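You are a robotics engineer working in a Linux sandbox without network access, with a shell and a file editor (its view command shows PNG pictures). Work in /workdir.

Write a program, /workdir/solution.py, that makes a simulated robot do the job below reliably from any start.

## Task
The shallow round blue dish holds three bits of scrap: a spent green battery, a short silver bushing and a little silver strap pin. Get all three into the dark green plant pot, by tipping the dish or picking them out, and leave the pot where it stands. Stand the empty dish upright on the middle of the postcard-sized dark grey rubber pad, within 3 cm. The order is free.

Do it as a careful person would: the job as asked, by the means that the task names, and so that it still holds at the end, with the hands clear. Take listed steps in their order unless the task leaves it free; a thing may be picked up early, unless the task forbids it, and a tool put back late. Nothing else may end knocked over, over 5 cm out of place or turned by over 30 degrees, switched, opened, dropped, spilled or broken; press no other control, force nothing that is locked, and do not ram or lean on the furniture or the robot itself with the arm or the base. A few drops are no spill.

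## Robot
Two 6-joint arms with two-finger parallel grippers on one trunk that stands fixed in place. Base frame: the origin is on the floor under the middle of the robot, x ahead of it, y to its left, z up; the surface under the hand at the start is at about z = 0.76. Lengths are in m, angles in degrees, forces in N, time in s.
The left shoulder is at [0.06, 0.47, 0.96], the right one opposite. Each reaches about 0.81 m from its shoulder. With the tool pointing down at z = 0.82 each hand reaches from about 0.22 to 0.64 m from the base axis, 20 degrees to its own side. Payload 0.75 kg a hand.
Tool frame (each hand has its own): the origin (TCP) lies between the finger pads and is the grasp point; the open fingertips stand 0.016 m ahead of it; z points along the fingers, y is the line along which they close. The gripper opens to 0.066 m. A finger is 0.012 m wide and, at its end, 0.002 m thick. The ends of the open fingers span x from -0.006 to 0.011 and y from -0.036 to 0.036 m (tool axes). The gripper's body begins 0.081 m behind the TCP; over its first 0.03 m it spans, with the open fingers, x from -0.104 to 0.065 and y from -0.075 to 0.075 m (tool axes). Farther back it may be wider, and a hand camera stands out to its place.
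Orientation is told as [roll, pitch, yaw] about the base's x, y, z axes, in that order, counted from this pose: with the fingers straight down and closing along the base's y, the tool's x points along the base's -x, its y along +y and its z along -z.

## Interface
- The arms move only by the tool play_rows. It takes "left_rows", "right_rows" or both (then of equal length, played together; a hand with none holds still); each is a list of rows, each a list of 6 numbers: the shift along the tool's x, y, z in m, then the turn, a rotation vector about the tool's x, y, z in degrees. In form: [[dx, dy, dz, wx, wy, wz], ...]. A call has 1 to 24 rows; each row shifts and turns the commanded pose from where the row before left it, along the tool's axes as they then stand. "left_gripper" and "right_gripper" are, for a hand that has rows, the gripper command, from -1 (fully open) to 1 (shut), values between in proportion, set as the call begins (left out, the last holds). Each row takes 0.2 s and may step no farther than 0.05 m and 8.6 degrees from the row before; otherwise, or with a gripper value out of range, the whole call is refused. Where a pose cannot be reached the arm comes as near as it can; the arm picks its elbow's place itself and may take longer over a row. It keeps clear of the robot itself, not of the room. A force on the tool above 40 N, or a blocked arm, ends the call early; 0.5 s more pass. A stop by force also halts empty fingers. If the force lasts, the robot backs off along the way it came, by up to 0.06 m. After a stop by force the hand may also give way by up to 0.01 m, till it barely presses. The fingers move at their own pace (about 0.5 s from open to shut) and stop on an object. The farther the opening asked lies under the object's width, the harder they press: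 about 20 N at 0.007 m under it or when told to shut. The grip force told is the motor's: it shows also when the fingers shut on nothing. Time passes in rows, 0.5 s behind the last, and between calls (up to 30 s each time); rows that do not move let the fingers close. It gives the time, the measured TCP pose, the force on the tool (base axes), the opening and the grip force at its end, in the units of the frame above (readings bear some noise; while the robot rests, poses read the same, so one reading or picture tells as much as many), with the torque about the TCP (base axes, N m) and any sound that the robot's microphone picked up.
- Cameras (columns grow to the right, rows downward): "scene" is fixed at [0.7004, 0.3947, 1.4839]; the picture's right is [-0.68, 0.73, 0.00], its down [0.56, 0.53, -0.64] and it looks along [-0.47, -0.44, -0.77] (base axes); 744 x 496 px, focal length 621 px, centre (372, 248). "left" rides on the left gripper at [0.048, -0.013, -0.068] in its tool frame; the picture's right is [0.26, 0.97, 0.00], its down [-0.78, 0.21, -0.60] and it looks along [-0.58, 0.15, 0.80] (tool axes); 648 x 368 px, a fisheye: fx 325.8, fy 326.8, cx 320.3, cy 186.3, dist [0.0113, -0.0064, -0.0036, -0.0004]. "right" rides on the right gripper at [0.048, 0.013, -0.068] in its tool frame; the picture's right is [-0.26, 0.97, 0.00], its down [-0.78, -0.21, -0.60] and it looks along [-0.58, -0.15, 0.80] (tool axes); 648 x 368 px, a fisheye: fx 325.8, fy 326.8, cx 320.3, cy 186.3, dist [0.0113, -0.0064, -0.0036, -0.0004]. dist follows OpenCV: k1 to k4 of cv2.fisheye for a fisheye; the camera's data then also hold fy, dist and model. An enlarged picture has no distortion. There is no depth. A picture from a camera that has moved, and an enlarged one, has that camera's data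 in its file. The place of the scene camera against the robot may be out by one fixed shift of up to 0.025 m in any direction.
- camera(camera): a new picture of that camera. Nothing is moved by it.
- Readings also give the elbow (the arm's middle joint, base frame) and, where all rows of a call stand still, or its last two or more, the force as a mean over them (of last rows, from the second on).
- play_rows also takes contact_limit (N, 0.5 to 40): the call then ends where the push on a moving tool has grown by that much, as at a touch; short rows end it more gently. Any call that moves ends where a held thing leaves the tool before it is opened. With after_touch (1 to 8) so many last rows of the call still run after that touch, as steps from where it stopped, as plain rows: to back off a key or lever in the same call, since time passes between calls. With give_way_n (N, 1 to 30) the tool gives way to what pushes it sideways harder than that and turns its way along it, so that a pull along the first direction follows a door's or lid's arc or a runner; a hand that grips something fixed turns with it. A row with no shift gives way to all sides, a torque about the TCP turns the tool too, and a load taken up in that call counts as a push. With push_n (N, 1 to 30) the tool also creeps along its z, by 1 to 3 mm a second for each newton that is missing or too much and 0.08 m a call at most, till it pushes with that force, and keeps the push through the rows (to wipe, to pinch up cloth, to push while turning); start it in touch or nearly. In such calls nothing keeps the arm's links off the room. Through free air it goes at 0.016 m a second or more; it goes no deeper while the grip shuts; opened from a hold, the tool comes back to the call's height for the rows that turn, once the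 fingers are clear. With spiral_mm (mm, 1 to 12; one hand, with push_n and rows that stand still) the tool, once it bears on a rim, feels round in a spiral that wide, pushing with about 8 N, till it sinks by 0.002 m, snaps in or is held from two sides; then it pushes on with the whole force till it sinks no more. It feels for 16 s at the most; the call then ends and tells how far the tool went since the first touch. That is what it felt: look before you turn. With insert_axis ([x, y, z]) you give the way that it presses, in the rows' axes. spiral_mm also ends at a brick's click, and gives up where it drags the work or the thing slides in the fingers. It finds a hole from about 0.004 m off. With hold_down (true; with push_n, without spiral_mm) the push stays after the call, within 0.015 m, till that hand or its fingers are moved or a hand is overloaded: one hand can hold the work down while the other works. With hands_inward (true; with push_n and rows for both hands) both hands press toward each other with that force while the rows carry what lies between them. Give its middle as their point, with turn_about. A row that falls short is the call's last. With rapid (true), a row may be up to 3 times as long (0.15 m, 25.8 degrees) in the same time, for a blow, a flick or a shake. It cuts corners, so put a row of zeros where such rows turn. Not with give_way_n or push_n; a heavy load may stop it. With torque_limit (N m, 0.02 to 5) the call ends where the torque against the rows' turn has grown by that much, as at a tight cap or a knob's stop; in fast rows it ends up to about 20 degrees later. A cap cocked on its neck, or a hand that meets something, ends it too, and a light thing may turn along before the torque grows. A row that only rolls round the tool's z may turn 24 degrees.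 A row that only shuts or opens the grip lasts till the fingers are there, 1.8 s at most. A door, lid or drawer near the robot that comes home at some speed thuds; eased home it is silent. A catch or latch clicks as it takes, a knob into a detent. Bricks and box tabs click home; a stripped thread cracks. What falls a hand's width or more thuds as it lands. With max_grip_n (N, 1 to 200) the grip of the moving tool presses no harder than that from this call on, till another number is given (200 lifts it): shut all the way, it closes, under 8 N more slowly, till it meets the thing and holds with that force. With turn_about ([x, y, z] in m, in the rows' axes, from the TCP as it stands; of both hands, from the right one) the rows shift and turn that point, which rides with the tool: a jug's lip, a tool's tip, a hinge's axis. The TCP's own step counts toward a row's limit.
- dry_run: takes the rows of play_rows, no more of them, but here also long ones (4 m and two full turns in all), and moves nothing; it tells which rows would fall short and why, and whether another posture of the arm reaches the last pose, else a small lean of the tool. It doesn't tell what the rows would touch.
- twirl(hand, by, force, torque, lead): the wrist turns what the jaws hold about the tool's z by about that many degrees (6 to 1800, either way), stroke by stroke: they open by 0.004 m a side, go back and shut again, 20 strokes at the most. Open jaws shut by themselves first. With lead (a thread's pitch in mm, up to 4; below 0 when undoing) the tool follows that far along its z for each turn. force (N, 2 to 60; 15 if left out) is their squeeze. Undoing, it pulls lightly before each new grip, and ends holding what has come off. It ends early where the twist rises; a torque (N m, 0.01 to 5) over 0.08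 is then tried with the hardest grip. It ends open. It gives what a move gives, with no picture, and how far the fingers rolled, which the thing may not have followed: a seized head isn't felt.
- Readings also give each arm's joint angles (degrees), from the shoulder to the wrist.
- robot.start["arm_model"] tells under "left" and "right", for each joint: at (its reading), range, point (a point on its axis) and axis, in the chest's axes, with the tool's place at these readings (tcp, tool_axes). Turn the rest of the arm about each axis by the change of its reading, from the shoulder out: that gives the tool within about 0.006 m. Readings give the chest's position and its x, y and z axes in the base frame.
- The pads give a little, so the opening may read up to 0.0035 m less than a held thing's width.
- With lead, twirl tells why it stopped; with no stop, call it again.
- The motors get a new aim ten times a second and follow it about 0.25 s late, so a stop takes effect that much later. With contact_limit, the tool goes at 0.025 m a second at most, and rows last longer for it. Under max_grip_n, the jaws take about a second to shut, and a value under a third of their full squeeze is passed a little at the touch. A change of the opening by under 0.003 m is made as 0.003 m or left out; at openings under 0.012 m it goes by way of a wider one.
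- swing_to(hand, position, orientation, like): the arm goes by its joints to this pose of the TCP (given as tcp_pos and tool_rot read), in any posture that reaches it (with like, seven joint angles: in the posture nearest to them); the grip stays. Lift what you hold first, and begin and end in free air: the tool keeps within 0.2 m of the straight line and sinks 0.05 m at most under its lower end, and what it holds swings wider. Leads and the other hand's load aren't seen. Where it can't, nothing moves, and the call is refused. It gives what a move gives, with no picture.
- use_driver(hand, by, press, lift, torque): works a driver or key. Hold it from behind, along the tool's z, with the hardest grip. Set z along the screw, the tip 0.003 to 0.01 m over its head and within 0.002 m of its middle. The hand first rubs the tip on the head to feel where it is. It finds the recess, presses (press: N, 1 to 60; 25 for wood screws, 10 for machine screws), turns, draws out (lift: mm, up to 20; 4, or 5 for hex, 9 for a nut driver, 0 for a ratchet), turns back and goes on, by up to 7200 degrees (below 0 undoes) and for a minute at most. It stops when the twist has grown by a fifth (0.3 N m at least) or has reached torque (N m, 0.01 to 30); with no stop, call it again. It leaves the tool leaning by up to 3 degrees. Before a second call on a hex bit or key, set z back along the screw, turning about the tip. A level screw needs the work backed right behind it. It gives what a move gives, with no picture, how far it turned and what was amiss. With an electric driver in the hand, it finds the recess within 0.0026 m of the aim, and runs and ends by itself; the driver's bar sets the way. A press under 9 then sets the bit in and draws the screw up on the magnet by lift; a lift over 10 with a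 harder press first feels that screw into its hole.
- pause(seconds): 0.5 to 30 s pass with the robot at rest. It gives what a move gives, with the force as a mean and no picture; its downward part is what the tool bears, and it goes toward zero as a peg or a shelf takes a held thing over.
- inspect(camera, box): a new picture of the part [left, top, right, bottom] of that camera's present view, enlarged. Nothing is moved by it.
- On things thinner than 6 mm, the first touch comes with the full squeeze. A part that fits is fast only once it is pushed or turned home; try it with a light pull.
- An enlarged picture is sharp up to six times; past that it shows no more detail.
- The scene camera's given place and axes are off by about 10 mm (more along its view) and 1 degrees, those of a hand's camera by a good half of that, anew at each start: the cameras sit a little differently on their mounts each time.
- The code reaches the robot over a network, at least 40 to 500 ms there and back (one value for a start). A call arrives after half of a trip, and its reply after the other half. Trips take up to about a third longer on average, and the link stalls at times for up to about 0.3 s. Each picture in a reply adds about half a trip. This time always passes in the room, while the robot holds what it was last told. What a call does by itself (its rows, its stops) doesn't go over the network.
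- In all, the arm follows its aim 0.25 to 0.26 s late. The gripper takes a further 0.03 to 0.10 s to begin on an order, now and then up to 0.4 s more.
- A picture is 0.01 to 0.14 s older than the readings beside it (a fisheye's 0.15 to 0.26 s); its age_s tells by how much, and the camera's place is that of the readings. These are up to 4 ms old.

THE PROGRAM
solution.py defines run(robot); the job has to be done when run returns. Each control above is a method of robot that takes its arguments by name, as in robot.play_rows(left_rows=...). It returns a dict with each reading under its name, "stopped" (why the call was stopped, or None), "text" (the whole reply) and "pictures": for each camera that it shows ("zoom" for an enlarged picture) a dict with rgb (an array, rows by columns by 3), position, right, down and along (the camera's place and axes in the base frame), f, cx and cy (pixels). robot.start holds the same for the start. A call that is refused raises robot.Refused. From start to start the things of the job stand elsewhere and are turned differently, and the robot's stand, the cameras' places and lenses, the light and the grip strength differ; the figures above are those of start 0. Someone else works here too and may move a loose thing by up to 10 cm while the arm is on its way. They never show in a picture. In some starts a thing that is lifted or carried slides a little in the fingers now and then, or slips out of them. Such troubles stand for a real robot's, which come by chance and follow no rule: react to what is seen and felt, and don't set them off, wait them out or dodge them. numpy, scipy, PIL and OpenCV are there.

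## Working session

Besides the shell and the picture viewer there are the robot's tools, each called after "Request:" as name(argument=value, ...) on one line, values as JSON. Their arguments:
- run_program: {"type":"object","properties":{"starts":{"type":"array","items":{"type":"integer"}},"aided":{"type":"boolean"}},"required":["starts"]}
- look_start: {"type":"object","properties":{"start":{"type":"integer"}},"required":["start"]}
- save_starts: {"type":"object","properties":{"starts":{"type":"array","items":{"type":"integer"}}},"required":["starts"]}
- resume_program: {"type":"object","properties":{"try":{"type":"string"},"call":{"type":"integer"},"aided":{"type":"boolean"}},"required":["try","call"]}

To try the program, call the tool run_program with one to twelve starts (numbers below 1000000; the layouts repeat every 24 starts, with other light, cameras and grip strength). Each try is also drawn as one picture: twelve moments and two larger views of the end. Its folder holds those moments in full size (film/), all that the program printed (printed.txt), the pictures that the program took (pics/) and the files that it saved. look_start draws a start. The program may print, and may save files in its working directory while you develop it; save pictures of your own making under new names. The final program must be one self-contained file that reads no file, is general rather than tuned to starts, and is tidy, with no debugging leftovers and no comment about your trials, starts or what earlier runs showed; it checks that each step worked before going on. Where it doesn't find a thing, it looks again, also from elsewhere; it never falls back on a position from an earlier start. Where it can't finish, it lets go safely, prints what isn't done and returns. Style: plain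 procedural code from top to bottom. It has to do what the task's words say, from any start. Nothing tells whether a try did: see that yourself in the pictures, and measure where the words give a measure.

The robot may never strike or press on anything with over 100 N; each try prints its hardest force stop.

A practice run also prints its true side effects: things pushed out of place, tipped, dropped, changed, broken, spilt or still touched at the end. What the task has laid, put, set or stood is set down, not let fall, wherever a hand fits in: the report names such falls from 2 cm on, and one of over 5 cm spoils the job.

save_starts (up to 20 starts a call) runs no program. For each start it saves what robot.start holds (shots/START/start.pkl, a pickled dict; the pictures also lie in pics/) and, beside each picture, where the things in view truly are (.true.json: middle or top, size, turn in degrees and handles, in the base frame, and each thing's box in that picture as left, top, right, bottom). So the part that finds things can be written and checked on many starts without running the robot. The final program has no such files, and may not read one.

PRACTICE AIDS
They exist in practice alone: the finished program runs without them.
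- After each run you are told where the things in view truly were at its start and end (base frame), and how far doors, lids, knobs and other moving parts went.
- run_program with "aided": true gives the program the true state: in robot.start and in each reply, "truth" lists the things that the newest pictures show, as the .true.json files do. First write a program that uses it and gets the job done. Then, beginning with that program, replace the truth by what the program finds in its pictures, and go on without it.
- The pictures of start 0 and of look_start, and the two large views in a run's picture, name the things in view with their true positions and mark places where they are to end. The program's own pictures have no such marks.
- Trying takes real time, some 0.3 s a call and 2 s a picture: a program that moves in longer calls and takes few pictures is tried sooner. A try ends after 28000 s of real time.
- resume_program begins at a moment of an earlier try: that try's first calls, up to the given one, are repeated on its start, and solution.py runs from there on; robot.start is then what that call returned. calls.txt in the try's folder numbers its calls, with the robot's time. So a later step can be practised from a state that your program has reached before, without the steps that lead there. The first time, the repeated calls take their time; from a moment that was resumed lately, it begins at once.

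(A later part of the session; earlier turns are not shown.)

```bash
cd /workdir && cat build.sh && wc -l src/*.py && cat src/5_job.py
```

```text
#!/bin/bash
# build.sh [dev [True]]
cd /workdir
cat src/*.py > solution.py
if [ "$1" = dev ]; then echo "TRUE_BITS = ${2:-False}" >> solution.py; cat dev/hook.py $3 >> solution.py; fi
python -c "import ast;ast.parse(open('solution.py').read())" && wc -l solution.py
  102 src/1_head.py
  247 src/2_vision.py
  112 src/3_bits.py
  189 src/4_motion.py
  437 src/5_job.py
 1087 total


# ---------------------------------------------------------------- looking about

def place_of(bench, name):
    """Where the arms should expect a thing: where the scene camera last saw it, corrected by what a hand saw."""
    return bench["seen"][name] + bench["offset"]


def park(arm, choice=0):
    """Takes the hand up and aside. Choice 0 is the spot where it hides least from the scene camera."""
    hand = arm["hand"]
    sight = np.linspace(arm["robot"].start["pictures"]["scene"]["position"], [0.4, 0.0, TABLE_Z], 30)
    spots = []
    for heading in np.sign(SHOULDER[hand][1]) * np.array([0.0, 40.0, 80.0]):
        tip = SHOULDER[hand] + about_z(heading) @ [0.25, 0.0, 0.07]
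        room = min(np.linalg.norm(sight - tip - up * UP, axis=1).min() for up in (0.0, 0.12, 0.25))
        spots.append((-min(room, 0.3), (tip, tool_axes(heading + 180))))
    pose = sorted(spots, key=lambda spot: spot[0])[choice][1]
    for _ in range(3):
        if np.linalg.norm(arm["pose"][0] - pose[0]) < 0.05 or travel(arm, pose):
            return


def view_axes(arm, tip, pot):
    """Tool axes with the camera on top, so that it sees what lies under the fingertips: (cost, axes)."""
    hand, options = arm["hand"], []
    now = joints_for(hand, arm["pose"])[0]
    for aside, pitch in product(range(-60, 61, 10), range(25, 76, 5)):
        axes = tool_axes(bearing(tip - SHOULDER[hand]) + aside, pitch)
        way = np.abs(joints_for(hand, (tip, axes))[0] - now).max()
        options.append((awkwardness(hand, (tip, axes), arm["opening"], pot) + (pitch / 60) ** 2 + way / 600, axes))
    return cheapest(options)


def note_things(bench, pic, with_pad):
    """Notes the things that the picture shows and gives their names."""
    seen = {name: find_round(pic, name)[0] for name in ("dish", "pot")}
    seen["pad"] = find_pad(pic, seen["dish"]) if with_pad else None
    seen = {name: place - bench["offset"] * ("tip" in pic) for name, place in seen.items() if place is not None}
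    bench["seen"].update(seen)
    return set(seen)


def scene_picture(bench):
    return prepared(bench["robot"].camera(camera="scene")["pictures"]["scene"])


def survey(bench, needed):
    """Looks over the bench; while a needed thing is missing, again with the hands aside, then with their cameras."""
    missing = set(needed) - note_things(bench, scene_picture(bench), "pad" in needed)
    for choice in (0, 1):
        if missing:
            for arm in bench["arms"]:
                park(arm, choice)
            missing -= note_things(bench, scene_picture(bench), "pad" in missing)
    for arm in bench["arms"]:
        for x, y in ((0.3, 0.06), (0.42, 0.16), (0.44, 0.0)):
            tip = np.array([x, y * np.sign(SHOULDER[arm["hand"]][1]), 1.0])
            if missing and travel(arm, (tip, view_axes(arm, tip, np.zeros(3))[1])):
                pic = look(arm)
                missing -= note_things(bench, pic, "pad" in missing)
                if not missing or y == 0.0:
                    park(arm)
    if missing:
        raise RuntimeError("could not find the " + " and the ".join(sorted(missing)))


def overview(bench, needed):
    for arm in bench["arms"]:
        park(arm)
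    survey(bench, needed)


def view_dish(arm, bench):
    """The dish's place, and a level picture of it from right above, between the open fingers."""
    set_opening(arm, FULL_OPENING)
    aside = np.zeros(3)
    for attempt in range(8):
        expected = place_of(bench, "dish")
        tip = np.append((expected + aside)[:2], VIEW_Z)
        travel(arm, (tip, view_axes(arm, tip, place_of(bench, "pot"))[1]))
        pic = look(arm)
        dish, lean = find_round(pic, "dish", expected)
        if dish is None:
            bench["offset"] = np.zeros(3)
            survey(bench, ["dish"])
        elif arm["mount_fit"]:
            survey(bench, ["dish"] if apart(dish, expected) > 0.015 else [])
            bench["offset"] = dish - bench["seen"]["dish"]
            if apart(dish, tip) < 0.02:
                return dish, moved_camera(pic, lean.T, pic["tip"] - lean.T @ pic["tip"])
        away = bearing(place_of(bench, "dish") - place_of(bench, "pot")) + 70 * (attempt % 3 - 1)
        aside = about_z(away) @ [0.07, 0.0, 0.0] * (not arm["mount_fit"] or dish is None and attempt > 1)
    raise RuntimeError("the hand's camera does not get a clear view of the dish")


def home_in(arm, find, place, offsets, axes, tolerance):
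    """Brings the fingertips to each offset from a thing in turn, and looks at it from each with find(picture, near).

    At the last one it corrects until they are within the tolerance. Gives the thing's place, or None if it is gone.
    """
    for index, offset in enumerate(offsets + offsets[-1:] * 3):
        if not move(arm, place + offset, axes, 0.012):
            return None
        expected, place = place, find(look(arm), place)
        if place is None or apart(place, expected) > 0.03:
            return None
        if index >= len(offsets) - 1 and apart(place + offset, arm["pose"][0]) < tolerance:
            return place
    return place if apart(place + offset, arm["pose"][0]) < 2.5 * tolerance else None


def finder(name):
    return lambda pic, near: find_round(pic, name, near)[0]


def handiest(bench, cost_for):
    """The arm that has it easiest: (cost, arm). The other one gets out of its way."""
    cost, arm = cheapest([(cost_for(arm), arm) for arm in bench["arms"]])
    for other in bench["arms"]:
        if other is not arm:
            park(other)
    return cost, arm


# ---------------------------------------------------------------- the bits

def plan_pick(hand, bit, others, pot, dish=None):
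    """Tool axes across a bit's length, with the fingers clear of other bits and the dish's wall: (cost, axes)."""
    length, lie = np.linalg.norm(bit["half"]), bearing(bit["half"])
    fingertips = np.array(list(product((-0.006, 0.0, 0.006), (-1, 1), [0.0]))) * [1, PICK_OPENING / 2 + 0.002, 1]
    obstacles = [other["place"] + part * other["half"] for other in others for part in np.linspace(-1, 1, 7)]
    options = []
    for heading in lie + np.arange(0, 360, 10):
        fingers = bit["place"] + fingertips @ about_z(heading).T
        gaps = [min((apart(fingers, point).min() for point in obstacles), default=1.0) - BIT_RADIUS - 0.002,
                1.0 if dish is None else DISH_FLOOR_RADIUS + 0.002 - apart(fingers, dish).max()]
        cost = np.sum((np.maximum(0.005 - np.array(gaps), 0) / 0.003) ** 2)
        cost += (length * np.sin(np.radians(heading - lie)) / 0.003) ** 2
        options.append((cost + 0.3 * (1 - np.cos(np.radians(heading - bearing(bit["place"] - SHOULDER[hand])))), heading))
    least = cheapest(options)[0]
    leaning = []
    for (cost, heading), pitch, roll in product(options, range(-24, 31, 6), (-10, -5, 0, 5, 10)):
        if cost < least + 6:
            axes = tool_axes(heading, pitch, roll)
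            cost += awkwardness(hand, (bit["place"], axes), PICK_OPENING, pot)
            leaning.append((cost + ((pitch - 4) / 18) ** 2 + (roll / 8) ** 2, axes))
    return cheapest(leaning)


def plan_release(arm, pot):
    """How high over the pot's rim and with which tool axes to let go: (cost, height, axes)."""
    options = []
    for height in (0.0, 0.01, 0.02, 0.03):
        cost, axes = view_axes(arm, pot + (height + 0.02) * UP, pot)
        options.append((cost + 20 * height, height, axes))
    return cheapest(options)


def fetch_cost(arm, place, pot):
    """How hard it is for the arm to take a bit from the place to the pot."""
    return plan_pick(arm["hand"], round_bit(place), [], pot)[0] + plan_release(arm, pot)[0]


def pinch_bit(arm, tip, axes):
    """Goes down the last stretch and shuts the fingers. True if they hold something thicker than the dish's wall."""
    if move(arm, tip, axes, 0.008, touching=True):
        set_opening(arm, 0.0)
    return holding(arm) and arm["opening"] > 0.005


def let_go(arm):
    set_opening(arm, PICK_OPENING)
    move(arm, arm["pose"][0] + max(VIEW_Z - 0.05 - arm["pose"][0][2], 0.0) * UP)


def pick_from_dish(arm, dish, bit, axes):
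    offset = np.append((bit["place"] - dish)[:2], PICK_HEIGHT - DISH_DEPTH)
    set_opening(arm, PICK_OPENING)
    if not travel(arm, (dish + offset + 0.04 * UP, axes), VIEW_Z):
        return False
    dish = home_in(arm, finder("dish"), dish, [offset + 0.04 * UP, offset + 0.024 * UP], axes, 0.002)
    return dish is not None and pinch_bit(arm, dish + offset, axes)


def strays_below(arm, bench, spot, zone):
    """Looks down on a spot on the bench, from clear of the dish and the pot, and gives the bits that lie in the zone."""
    things = {name: place_of(bench, name) for name in ("dish", "pot")}
    tip = np.append(spot[:2], VIEW_Z)
    for place in things.values():
        tip += about_z(bearing(tip - place)) @ [max(0.085 - apart(tip, place), 0.0), 0.0, 0.0]
    cost, axes = view_axes(arm, tip, things["pot"])
    set_opening(arm, FULL_OPENING)
    return find_strays(look(arm), things, zone, spot[2]) if cost < HOPELESS and travel(arm, (tip, axes)) else []


def pick_from_bench(arm, bench, spot):
    """Picks up the bit that lies on the bench near the spot, if a closer look bears it out."""
    things = {name: place_of(bench, name) for name in ("dish", "pot")}

    def find(pic, near):
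        places = [bit["place"] for bit in find_strays(pic, things, zone_around(near, 0.06), near[2])]
        return min(places, key=lambda place: apart(place, near), default=None)

    bits = sorted(strays_below(arm, bench, spot, zone_around(spot, 0.06)), key=lambda bit: apart(bit["place"], spot))
    if not bits:
        return False
    rim = [round_bit(place) for place in things["dish"] + circle(0.038, 36)]
    cost, axes = plan_pick(arm["hand"], bits[0], bits[1:] + rim, things["pot"])
    set_opening(arm, PICK_OPENING)
    if cost > HOPELESS or not travel(arm, (bits[0]["place"] + 0.045 * UP, axes)):
        return False
    place = home_in(arm, find, bits[0]["place"], [0.045 * UP], axes, 0.003)
    if place is None:
        return False
    # A bit is too small to tell its distance, so the bench's height is felt before the last aim is taken.
    move(arm, place + 0.015 * UP, axes, 0.008)
    feel_down(arm, place[2] - 0.02)
    place = home_in(arm, find, np.append(place[:2], arm["pose"][0][2]), [0.03 * UP], axes, 0.002)
    return place is not None and pinch_bit(arm, place + 0.001 * UP, axes)


def put_back(arm, bench):
    """Sets the held bit down in the dish."""
    floor = place_of(bench, "dish") - DISH_DEPTH * UP
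    axes = plan_pick(arm["hand"], round_bit(floor), [], place_of(bench, "pot"))[1]
    if travel(arm, (floor + 0.06 * UP, axes)):
        dish = home_in(arm, finder("dish"), floor + DISH_DEPTH * UP, [0.02 * UP], axes, 0.004)
        feel_down(arm, floor[2] - 0.01 if dish is None else dish[2] - DISH_DEPTH + PICK_HEIGHT)
        let_go(arm)


def drop_in_pot(arm, bench):
    """Carries the held bit to the pot's mouth and lets it go there. False if it got lost or the pot wasn't reached."""
    for _ in range(5):
        expected = place_of(bench, "pot")
        cost, height, axes = plan_release(arm, expected)
        if cost > OUT_OF_REACH:
            return False
        # The fingers hide a pot that is right under them, so it is looked at from short of it.
        back = axes[:, 2] * [1, 1, 0] / axes[2, 2]
        far, near = [up * UP + back * min(up, most / np.linalg.norm(back)) for up, most in ((0.06, 0.11), (0.042, 0.05))]
        arrived = travel(arm, (expected + far, axes))
        if not holding(arm):
            return False
        pot = find_round(look(arm), "pot", expected)[0] if arrived else None
        if pot is None:
            survey(bench, ["pot"])
            continue
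        bench["seen"]["pot"] = pot - bench["offset"]
        pot = home_in(arm, finder("pot"), pot, [near], axes, 0.015) if apart(pot, expected) < 0.035 else None
        if pot is not None and move(arm, pot + near[2] * UP, axes) and move(arm, pot + height * UP, axes, 0.012):
            last = find_round(look(arm), "pot", pot)[0]
            if holding(arm) and apart(arm["pose"][0], pot if last is None else last) < 0.013:
                set_opening(arm, arm["opening"] + 0.014)
                return True
    return False


def deliver(arm, bench, picked):
    """Follows up a pick: counts the bit once it is in the pot, and leaves the hand empty in any case."""
    if not picked:
        let_go(arm)
    elif drop_in_pot(arm, bench):
        bench["in_pot"] += 1
    elif holding(arm):
        put_back(arm, bench)
    else:
        bench["lost_at"].append(arm["pose"][0] - bench["offset"])
        let_go(arm)


def suspects(bench):
    """Yields places where a stray bit seems to lie: by the scene camera, then by a hand's, from round dish and pot."""
    overview(bench, ["dish", "pot"])
    things = {name: bench["seen"][name] for name in ("dish", "pot")}
    for bit in find_strays(scene_picture(bench), things, ZONE, TABLE_Z):
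        yield bit["place"] + bench["offset"]
    spots = np.vstack([place + circle(0.1, 5) for place in things.values()])
    last = bench["lost_at"][-1] if bench["lost_at"] else things["dish"]
    for spot in [last, *sorted(spots, key=lambda spot: apart(spot, last))]:
        spot = np.append(spot[:2], TABLE_Z) + bench["offset"]
        _, arm = handiest(bench, lambda arm: view_axes(arm, np.append(spot[:2], VIEW_Z), place_of(bench, "pot"))[0])
        for bit in strays_below(arm, bench, spot, ZONE):
            yield bit["place"]


def fetch_stray(bench):
    """Searches the bench for a missing bit and takes it to the pot. True if one was picked up."""
    tried = []
    for spot in suspects(bench):
        if sum(apart(spot, other) < 0.025 for other in tried) < 2:
            tried.append(spot)
            cost, arm = handiest(bench, lambda arm: fetch_cost(arm, spot, place_of(bench, "pot")))
            picked = cost < 2 * HOPELESS and pick_from_bench(arm, bench, spot)
            deliver(arm, bench, picked)
            if picked:
                return True
    return False


def bring_dish_in(bench):
    """Carries the dish to where one hand reaches both it and the pot: onto the pad, if that will do."""
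    dish, pot = place_of(bench, "dish"), place_of(bench, "pot")
    options = []
    for spot in [place_of(bench, "pad")[:2], *product((0.3, 0.4), (-0.08, 0.0, 0.08))]:
        spot = np.append(spot, dish[2])
        cost = min(fetch_cost(arm, spot - DISH_DEPTH * UP, pot) for arm in bench["arms"])
        cost += min(plan_carry(hand, dish, spot, pot)[0] for hand in HANDS) + 2 * bool(options)
        options.append((cost + 100 * (apart(spot, pot) < 0.12 or apart(spot, dish) < 0.03), spot))
    carry_dish(bench, cheapest(options)[1] - bench["offset"])
    overview(bench, ["dish", "pot"])


def fill_pot(bench):
    """Takes bit after bit to the pot, until the dish shows empty and all are counted or no more can be found."""
    least_glitter, dish_moves = SURE_GLITTER, 0
    for _ in range(4 * BITS):
        floor, pot = place_of(bench, "dish") - DISH_DEPTH * UP, place_of(bench, "pot")
        cost, arm = handiest(bench, lambda arm: fetch_cost(arm, floor, pot))
        if cost < AWKWARD or dish_moves > 1:
            dish, pic = view_dish(arm, bench)
            bits = find_bits(pic, dish - DISH_DEPTH * UP, 0.039, least_glitter)[:max(BITS - bench["in_pot"], 1)]
            if not bits:
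                if bench["in_pot"] >= BITS or least_glitter == FAINT_GLITTER:
                    return
                least_glitter = SURE_GLITTER if fetch_stray(bench) else FAINT_GLITTER
                continue
            plans = [(*plan_pick(arm["hand"], bit, [b for b in bits if b is not bit], place_of(bench, "pot"), dish), bit)
                     for bit in bits]
            cost, axes, bit = min(plans, key=lambda plan: plan[0] - 100 * np.linalg.norm(plan[2]["half"]))
            if awkwardness(arm["hand"], (bit["place"], axes), PICK_OPENING, place_of(bench, "pot")) < OUT_OF_REACH:
                deliver(arm, bench, pick_from_dish(arm, dish, bit, axes))
                least_glitter = SURE_GLITTER
                continue
        if dish_moves > 1:
            return
        bring_dish_in(bench)
        dish_moves += 1


# ---------------------------------------------------------------- the dish

def rim_grip(side, flip):
    """A pinch on the dish's wall on the side with this bearing: the fingertips' offset from the dish, and axes."""
    axes = tool_axes(side + 90 * flip, 0.0, flip * DISH_WALL_LEAN)
    return about_z(side) @ [0.0435, 0.0, 0.0] + 0.012 * axes[:, 2], axes


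def plan_carry(hand, dish, goal, pot):
    """The best way to take the dish round the pot: (cost, poses from the pinch to the set-down)."""
    parts = np.linspace(0, 1, 9)[:, None]
    across = np.cross(UP, goal - dish) / max(apart(goal, dish), 0.05)
    ways = []
    for bulge in np.arange(-0.18, 0.19, 0.03):
        way = dish + parts * (goal - dish) + np.sin(np.pi * parts) * bulge * across
        gap = apart(way, pot) - DISH["rings"][0][0] - POT["rings"][0][0]
        wanted = np.minimum(0.045, np.minimum(gap[0] + apart(way, dish) / 3, gap[-1] + apart(way, goal) / 3))
        excess = np.append((wanted - gap) / 0.015, (BASE_FRONT + 0.09 - way[1:-1, 0]) / 0.02)
        ways.append((np.sum(np.maximum(excess, 0) ** 2) + (bulge / 0.12) ** 2, way))
    options = []
    turns = range(-90, 91, 30)
    for (cost, way), first, last, flip in product(sorted(ways, key=lambda way: way[0])[:2], turns, turns, (-1, 1)):
        poses = []
        for place, part in zip(way, parts[:, 0]):
            offset, axes = rim_grip(bearing(place - SHOULDER[hand]) + 180 + first + part * (last - first), flip)
            poses.append((place + offset, axes))
        cost += max(awkwardness(hand, pose, RIM_OPENING, pot) for pose in poses)
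        options.append((cost + (first / 120) ** 2 + ((last - first) / 120) ** 2, poses))
    return cheapest(options)


def carry_dish(bench, goal):
    """Pinches the dish's wall, carries the dish low to the goal (as the scene camera sees it) and sets it down."""
    def plan(arm, dish):
        way = np.append((goal - bench["seen"]["dish"])[:2], 0.0)
        return plan_carry(arm["hand"], dish, dish + way, place_of(bench, "pot"))

    _, arm = handiest(bench, lambda arm: plan(arm, place_of(bench, "dish"))[0])
    dish, _ = view_dish(arm, bench)
    cost, poses = plan(arm, dish)
    offset, axes = poses[0][0] - dish, poses[0][1]
    set_opening(arm, RIM_OPENING)
    if cost > HOPELESS or not travel(arm, (dish + offset - 0.05 * axes[:, 2], axes), VIEW_Z):
        return
    dish = home_in(arm, finder("dish"), dish, [offset - 0.05 * axes[:, 2], offset - 0.025 * axes[:, 2]], axes, 0.002)
    if dish is None or not move(arm, dish + offset, axes, 0.008):
        return
    set_opening(arm, 0.0)
    level = arm["pose"][0][2]
    if holding(arm) and move(arm, arm["pose"][0] + CARRY_HEIGHT * UP, step=0.008):
        shift = dish + offset + CARRY_HEIGHT * UP - poses[0][0]
        poses = [(tip + shift, axes) for tip, axes in poses]
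        count = sum(rows_needed(row_between(a, b), 0.02, 5.0) for a, b in zip(poses, poses[1:]))
        follow(arm, [steps_between(*poses[int(at):int(at) + 2], [at % 1])[0] for at in eased(count) * (len(poses) - 1.001)])
    if holding(arm):
        move(arm, np.append(arm["pose"][0][:2], level - 0.001), step=0.006, touching=True)
    set_opening(arm, 0.023)
    move(arm, arm["pose"][0] - 0.06 * arm["pose"][1][:, 2], step=0.01)


def dish_on_pad(bench):
    overview(bench, ["dish", "pot", "pad"])
    return apart(bench["seen"]["dish"], bench["seen"]["pad"]) < 0.018


def place_dish(bench):
    for _ in range(5):
        if dish_on_pad(bench):
            return True
        carry_dish(bench, bench["seen"]["pad"])
    return dish_on_pad(bench)


def run(robot):
    bench = {"robot": robot, "arms": [new_arm(robot, hand) for hand in HANDS], "seen": {}, "offset": np.zeros(3),
             "in_pot": 0, "lost_at": []}
    placed = False
    try:
        overview(bench, ["dish", "pot", "pad"])
        # A bit that could not be got at may lie free once the dish has been moved, hence a second round.
        for _ in range(2):
            if bench["in_pot"] < BITS:
                placed = False
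                fill_pot(bench)
                placed = place_dish(bench)
    except (RuntimeError, robot.Refused) as trouble:
        print("Stopped:", trouble)
    for arm in bench["arms"]:
        if holding(arm):
            put_back(arm, bench)
        park(arm)
    if bench["in_pot"] < BITS:
        print(f"Not done: only {bench['in_pot']} of the {BITS} bits are known to be in the pot.")
    if not placed:
        print("Not done: the dish is not known to stand on the middle of the pad.")
```

```bash
cd /workdir && cat src/1_head.py src/4_motion.py
```

```text
"""Empty the blue dish into the plant pot, bit by bit, and stand the dish on the rubber pad.

The scene camera tells roughly where dish, pot and pad stand. Every grasp and every release is then
aimed with the hand's own camera, relative to the fingertips that it sees, because the arm's readings
are too loose for things of a centimetre. Lengths are in m and angles in degrees. A pose is the point
between the fingertips together with the tool's axes. The place of dish or pot is the middle of its rim.
"""
from itertools import product

import cv2
import numpy as np
from scipy.ndimage import gaussian_filter1d, map_coordinates
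from scipy.spatial.transform import Rotation

HANDS = ("left", "right")
UP = np.array([0.0, 0.0, 1.0])
TABLE_Z = 0.76
ZONE = (0.16, 0.72, -0.42, 0.48)         # x and y range of the bench that the hands can work on
BITS = 3

# Round things: (radius, depth under the rim) of rings on their outline, the rim first.
DISH = {"rings": [(0.045, 0.0)], "height": 0.0235}
POT = {"rings": [(0.0417, 0.0), (0.0412, 0.012), (0.0323, 0.085)], "height": 0.085}
DISH_DEPTH = 0.0168                      # from the rim down to the floor inside
DISH_FLOOR_RADIUS = 0.033
FOOT_RADIUS = 0.036                      # covers the foot of either
DISH_WALL_LEAN = 30.0
PAD_SIZE = (0.16, 0.092, 0.002)
BATTERY_LENGTH, BIT_RADIUS = 0.05, 0.007
SURE_GLITTER, FAINT_GLITTER = 0.25, 0.12  # a lamp's glint in the glaze can pass for a faint bit

# The hand, in tool axes. A finger's y counts outward from its gripping face.
TIP = np.array([0.0027, 0.0, 0.0155])
FINGER_OUTLINE = np.array([[0.0163, 0.0179, -0.025], [0.0074, 0.0025, 0.0155], [0.0074, 0.0, 0.0155],
                           [-0.0020, 0.0, 0.0155], [-0.0158, 0.0036, -0.025]])
FINGER = np.vstack([FINGER_OUTLINE[2] + (FINGER_OUTLINE - FINGER_OUTLINE[2]) * part for part in (0.3, 0.65, 1.0, 1.3)]
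                   + [FINGER_OUTLINE[1:4]])
KNUCKLE = np.array(list(product((-0.024, 0.021), (0.004, 0.036), (-0.034, -0.06))))
BODY = np.array([*product(np.linspace(-0.104, 0.065, 11), np.linspace(-0.075, 0.075, 9), [-0.081]),
                 *product((0.035, 0.065), (-0.03, 0.0, 0.03), [-0.06])])
SIGHT = np.linspace([0.012, 0.0, 0.0], [0.036, 0.0, -0.045], 3)  # between the fingertips and the camera
FULL_OPENING = 0.066

# The arms. Their joints turn about z, y, y, z, y, z.
SHOULDER = {"left": np.array([0.06, 0.47, 0.96]), "right": np.array([0.06, -0.47, 0.96])}
UPPER_ARM, FOREARM, WRIST_TO_TIP = 0.306, 0.3, TIP + [0.0, 0.0, 0.2]
BASE_FRONT, BASE_TOP = 0.15, 0.833       # the robot's own base plate
# By how much friction leaves each joint behind its command when it turns down and when it turns up.
# The shoulder's share is per metre of reach. What is left over is learnt as a bias while the arm moves.
SLACK = np.array([[-0.12, -3.5, 0.0, -0.15, -0.4, -0.1], [0.12, 0.6, 0.65, 0.15, 0.1, 0.1]])

TRAVEL_Z, VIEW_Z = 0.915, 0.895          # heights of the fingertips
PICK_OPENING, RIM_OPENING = 0.025, 0.026
PICK_HEIGHT = 0.004                      # of the fingertips over what a bit lies on
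CARRY_HEIGHT = 0.03
AWKWARD, OUT_OF_REACH, HOPELESS = 8.0, 14.0, 35.0  # as the cost of a plan


# ---------------------------------------------------------------- geometry

def about_z(angle):
    c, s = np.cos(np.radians(angle)), np.sin(np.radians(angle))
    return np.array([[c, -s, 0.0], [s, c, 0.0], [0.0, 0.0, 1.0]])


def about_y(angle):
    return np.roll(about_z(angle), -1, (0, 1))


def about_x(angle):
    return np.roll(about_z(angle), 1, (0, 1))


def tool_axes(heading, pitch=0.0, roll=0.0):
    """Fingers down with the camera's side toward the heading, then pitched that way and rolled."""
    return about_z(heading) @ about_x(180) @ about_y(pitch) @ about_x(roll)


def bearing(vector):
    return np.degrees(np.arctan2(vector[1], vector[0]))


def apart(a, b):
    """Level distance."""
    return np.linalg.norm((np.asarray(a) - b)[..., :2], axis=-1)


def ramp(value, zero, one):
    return np.clip((value - zero) / (one - zero), 0.0, 1.0)


def circle(radius, count=72):
    angle = np.linspace(0, 2 * np.pi, count, endpoint=False)
    return radius * np.stack([np.cos(angle), np.sin(angle), 0 * angle], 1)


def zone_around(place, reach):
    return place[0] - reach, place[0] + reach, place[1] - reach, place[1] + reach


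def cheapest(options):
    return min(options, key=lambda option: option[0])


# ---------------------------------------------------------------- the arms

def joints_for(hand, pose):
    """The joint angles for a pose, and how far the wrist is then from the shoulder."""
    tip, axes = pose
    wrist = tip - axes @ WRIST_TO_TIP - SHOULDER[hand]
    stretch = np.linalg.norm(wrist)
    bend = np.arccos(np.clip((stretch ** 2 - UPPER_ARM ** 2 - FOREARM ** 2) / (2 * UPPER_ARM * FOREARM), -1, 1))
    lift = np.arccos(wrist[2] / stretch) - np.arctan2(FOREARM * np.sin(bend), UPPER_ARM + FOREARM * np.cos(bend))
    turn = np.arctan2(wrist[1], wrist[0])
    m = (about_z(np.degrees(turn)) @ about_y(np.degrees(lift + bend))).T @ axes
    flex = np.arccos(np.clip(m[2, 2], -1, 1))
    return np.degrees([turn, lift, bend, np.arctan2(m[1, 2], m[0, 2]), flex, np.arctan2(m[2, 1], -m[2, 0])]), stretch


def pose_for(hand, joints):
    upper = about_z(joints[0]) @ about_y(joints[1])
    fore = upper @ about_y(joints[2])
    axes = fore @ about_z(joints[3]) @ about_y(joints[4]) @ about_z(joints[5])
    return SHOULDER[hand] + UPPER_ARM * upper[:, 2] + FOREARM * fore[:, 2] + axes @ WRIST_TO_TIP, axes


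def awkwardness(hand, pose, opening, pot):
    """0 for an easy pose. From about 1 on it comes near a limit of the arm, the pot, the base or the bench."""
    joints, stretch = joints_for(hand, pose)
    fingers = np.vstack([FINGER, KNUCKLE])
    points = np.vstack([BODY, SIGHT, finger_points(fingers, opening, 1), finger_points(fingers, opening, -1)])
    points = (points - TIP) @ pose[1].T + pose[0]
    above = points[:, 2] - pot[2]
    radii, depths = zip(*POT["rings"])
    beside = apart(points, pot) - np.interp(-above, depths, radii)
    from_pot = np.hypot(np.maximum(beside, 0), np.maximum(above, 0)) + np.minimum(np.maximum(beside, above), 0)
    from_base = np.maximum(points[:, 0] - BASE_FRONT, points[:, 2] - BASE_TOP)
    room = min(from_pot.min(), from_base.min(), points[:len(BODY), 2].min() - TABLE_Z - DISH["height"])
    excess = [(stretch - 0.556) / 0.018, (0.2 - stretch) / 0.02, (27 - joints[4]) / 10, (joints[4] - 112) / 8,
              (abs(joints[3]) - 135) / 20, (abs(joints[5]) - 150) / 10, (0.025 - room) / 0.01,
              (stretch - 0.595) / 0.004, (0.01 - room) / 0.002]
    return np.sum(np.maximum(excess, 0) ** 2)


def take_readings(arm, reply):
    hand = arm["hand"]
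    axes = Rotation.from_euler("xyz", reply[hand + "_tool_rot"], degrees=True).as_matrix() @ about_y(180)
    arm["pose"] = np.array(reply[hand + "_tcp_pos"]) + axes @ TIP, axes
    arm["opening"] = reply[hand + "_grip_width"]


def new_arm(robot, hand):
    arm = {"robot": robot, "hand": hand, "bias": np.zeros(6), "rising": np.zeros(6, int), "mount_fit": 0.0}
    take_readings(arm, robot.start)
    tip, axes = arm["command"] = arm["pose"]
    mounted = moved_camera(robot.start["pictures"][hand], axes.T, TIP - axes.T @ tip)
    arm["mount"] = {key: mounted[key] for key in ("position", "right", "down", "along")}
    calibrate(arm, prepared(mounted))
    # Rows count from the commanded pose, which is known exactly only after it has been set once.
    take_readings(arm, robot.swing_to(hand=hand, position=list(robot.start[hand + "_tcp_pos"]),
                                      orientation=list(robot.start[hand + "_tool_rot"]),
                                      like=list(robot.start[hand + "_joint angles"])))
    return arm


def calibrate(arm, pic):
    """Corrects the camera's place on the hand by the open fingers, if this picture shows them best so far."""
    if arm["mount_fit"] < 0.95:
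        pic = {**pic, **arm["mount"]}
        rotation, shift, fit = fit_mount(pic, arm["opening"])
        if fit > max(arm["mount_fit"], 0.75):
            pic = moved_camera(pic, rotation, shift)
            arm["mount"], arm["mount_fit"] = {key: pic[key] for key in arm["mount"]}, fit


def steps_between(start, end, parts):
    """The poses at these parts of the straight way from start to end."""
    turn = Rotation.from_matrix(start[1].T @ end[1]).as_rotvec()
    return [(start[0] + part * (end[0] - start[0]), start[1] @ Rotation.from_rotvec(part * turn).as_matrix())
            for part in parts]


def row_between(start, end):
    shift = start[1].T @ (end[0] - end[1] @ TIP - start[0] + start[1] @ TIP)
    return np.append(shift, Rotation.from_matrix(start[1].T @ end[1]).as_rotvec(degrees=True))


def rows_needed(row, step, turn):
    return int(max(np.linalg.norm(row[:3]) / step, np.linalg.norm(row[3:]) / turn)) + 1


def eased(count):
    parts = np.linspace(0, 1, int(1.5 * count) + 2)[1:]
    return parts * parts * (3 - 2 * parts)


def wrapped(angles):
    return (angles + 180) % 360 - 180


def follow(arm, poses, touching=False):
    """Takes the hand through the poses, with each joint's command ahead by its slack. False if it was stopped."""
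    hand, commands = arm["hand"], [arm["command"]]
    last = joints_for(hand, arm["pose"])[0]
    for pose in poses:
        joints = joints_for(hand, pose)[0]
        change = wrapped(joints - last)
        moves = np.abs(change) > 0.12
        arm["rising"][moves], last[moves] = change[moves] > 0, joints[moves]
        scale = np.array([1, apart(pose[0], SHOULDER[hand]) + 0.02, 1, 1, 1, 1])
        aim = joints + scale * (SLACK[arm["rising"], range(6)] + arm["bias"])
        command = pose_for(hand, aim)
        count = rows_needed(row_between(commands[-1], command), 0.04, 8.0)
        commands += steps_between(commands[-1], command, np.arange(1, count + 1) / count)
    commands.append(commands[-1])
    rows = [row_between(a, b).tolist() for a, b in zip(commands, commands[1:])]
    for first in range(0, len(rows), 24):
        reply = arm["robot"].play_rows(**{hand + "_rows": rows[first:first + 24]})
        take_readings(arm, reply)
        if reply["stopped"]:
            arm["command"] = arm["pose"]
            return False
    arm["command"] = commands[-1]
    if not touching:
        short = wrapped(joints - joints_for(hand, arm["pose"])[0]) / scale
        arm["bias"] = np.clip(arm["bias"] + 0.4 * short, -2, 2)
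    return True


def move(arm, tip, axes=None, step=0.02, touching=False):
    """Moves the fingertips along a straight line, by about step in each row."""
    goal = tip, arm["pose"][1] if axes is None else axes
    count = rows_needed(row_between(arm["pose"], goal), step, 6.0)
    return follow(arm, steps_between(arm["pose"], goal, eased(count)), touching)


def travel(arm, pose, height=TRAVEL_Z):
    """Rises to the height, crosses over to above the pose, turning each joint the direct way, and comes down."""
    hand, (tip, axes) = arm["hand"], arm["pose"]
    if apart(tip, pose[0]) < 0.1 and tip[2] > VIEW_Z - 0.015:
        height = min(height, VIEW_Z)
    if tip[2] < height - 0.015 and not move(arm, within_reach(hand, np.append(tip[:2], height), axes)):
        return False
    above = np.append(pose[0][:2], max(height, pose[0][2])), pose[1]
    start, end = joints_for(hand, arm["pose"])[0], joints_for(hand, above)[0]
    count = int(max(np.abs(end - start).max() / 7, np.linalg.norm(above[0] - arm["pose"][0]) / 0.03)) + 1
    poses = []
    for part in eased(count):
        axes = pose_for(hand, start + part * (end - start))[1]
        poses.append((within_reach(hand, arm["pose"][0] + part * (above[0] - arm["pose"][0]), axes), axes))
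    if above[0][2] > pose[0][2]:
        poses += steps_between(above, pose, eased(rows_needed(row_between(above, pose), 0.02, 6.0)))
    return follow(arm, poses)


def feel_down(arm, lowest):
    """Lowers the fingertips in small steps till they stay behind, or down to the lowest height."""
    tip, axes = arm["pose"]
    for z in np.arange(tip[2] - 0.003, lowest, -0.003):
        if not follow(arm, [(np.append(tip[:2], z), axes)], touching=True) or arm["pose"][0][2] > z + 0.006:
            return


def within_reach(hand, tip, axes):
    """The fingertips' place, drawn in level toward the shoulder where the arm would else be stretched out."""
    wrist = tip - axes @ WRIST_TO_TIP - SHOULDER[hand]
    level, most = np.hypot(*wrist[:2]), np.sqrt(max(0.575 ** 2 - wrist[2] ** 2, 0.0))
    return tip - np.append(wrist[:2], 0.0) * max(1 - most / level, 0.0)


def set_opening(arm, opening):
    hand = arm["hand"]
    grip = float(np.clip(1 - 2 * opening / FULL_OPENING, -1, 1))
    take_readings(arm, arm["robot"].play_rows(**{hand + "_rows": [[0.0] * 6] * 3, hand + "_gripper": grip}))


def holding(arm):
    return 0.0015 < arm["opening"] < 0.021


def look(arm):
    """A picture from the hand's camera, in the frame of the arm's readings, without the fingers and what they hold."""
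    hand, (tip, axes) = arm["hand"], arm["pose"]
    pic = prepared(arm["robot"].camera(camera=hand)["pictures"][hand])
    if arm["opening"] > 0.06:
        calibrate(arm, pic)
    hidden = [finger_points(part, arm["opening"], side) for part in (FINGER, KNUCKLE) for side in (-1, 1)]
    if holding(arm):
        hidden.append(TIP + np.array(list(product((-0.03, 0.03), (-0.008, 0.008), (-0.012, 0.004)))))
    pic = masked({**pic, **arm["mount"]}, hidden, 4)
    return {**moved_camera(pic, axes, tip - axes @ TIP), "tip": tip}
```

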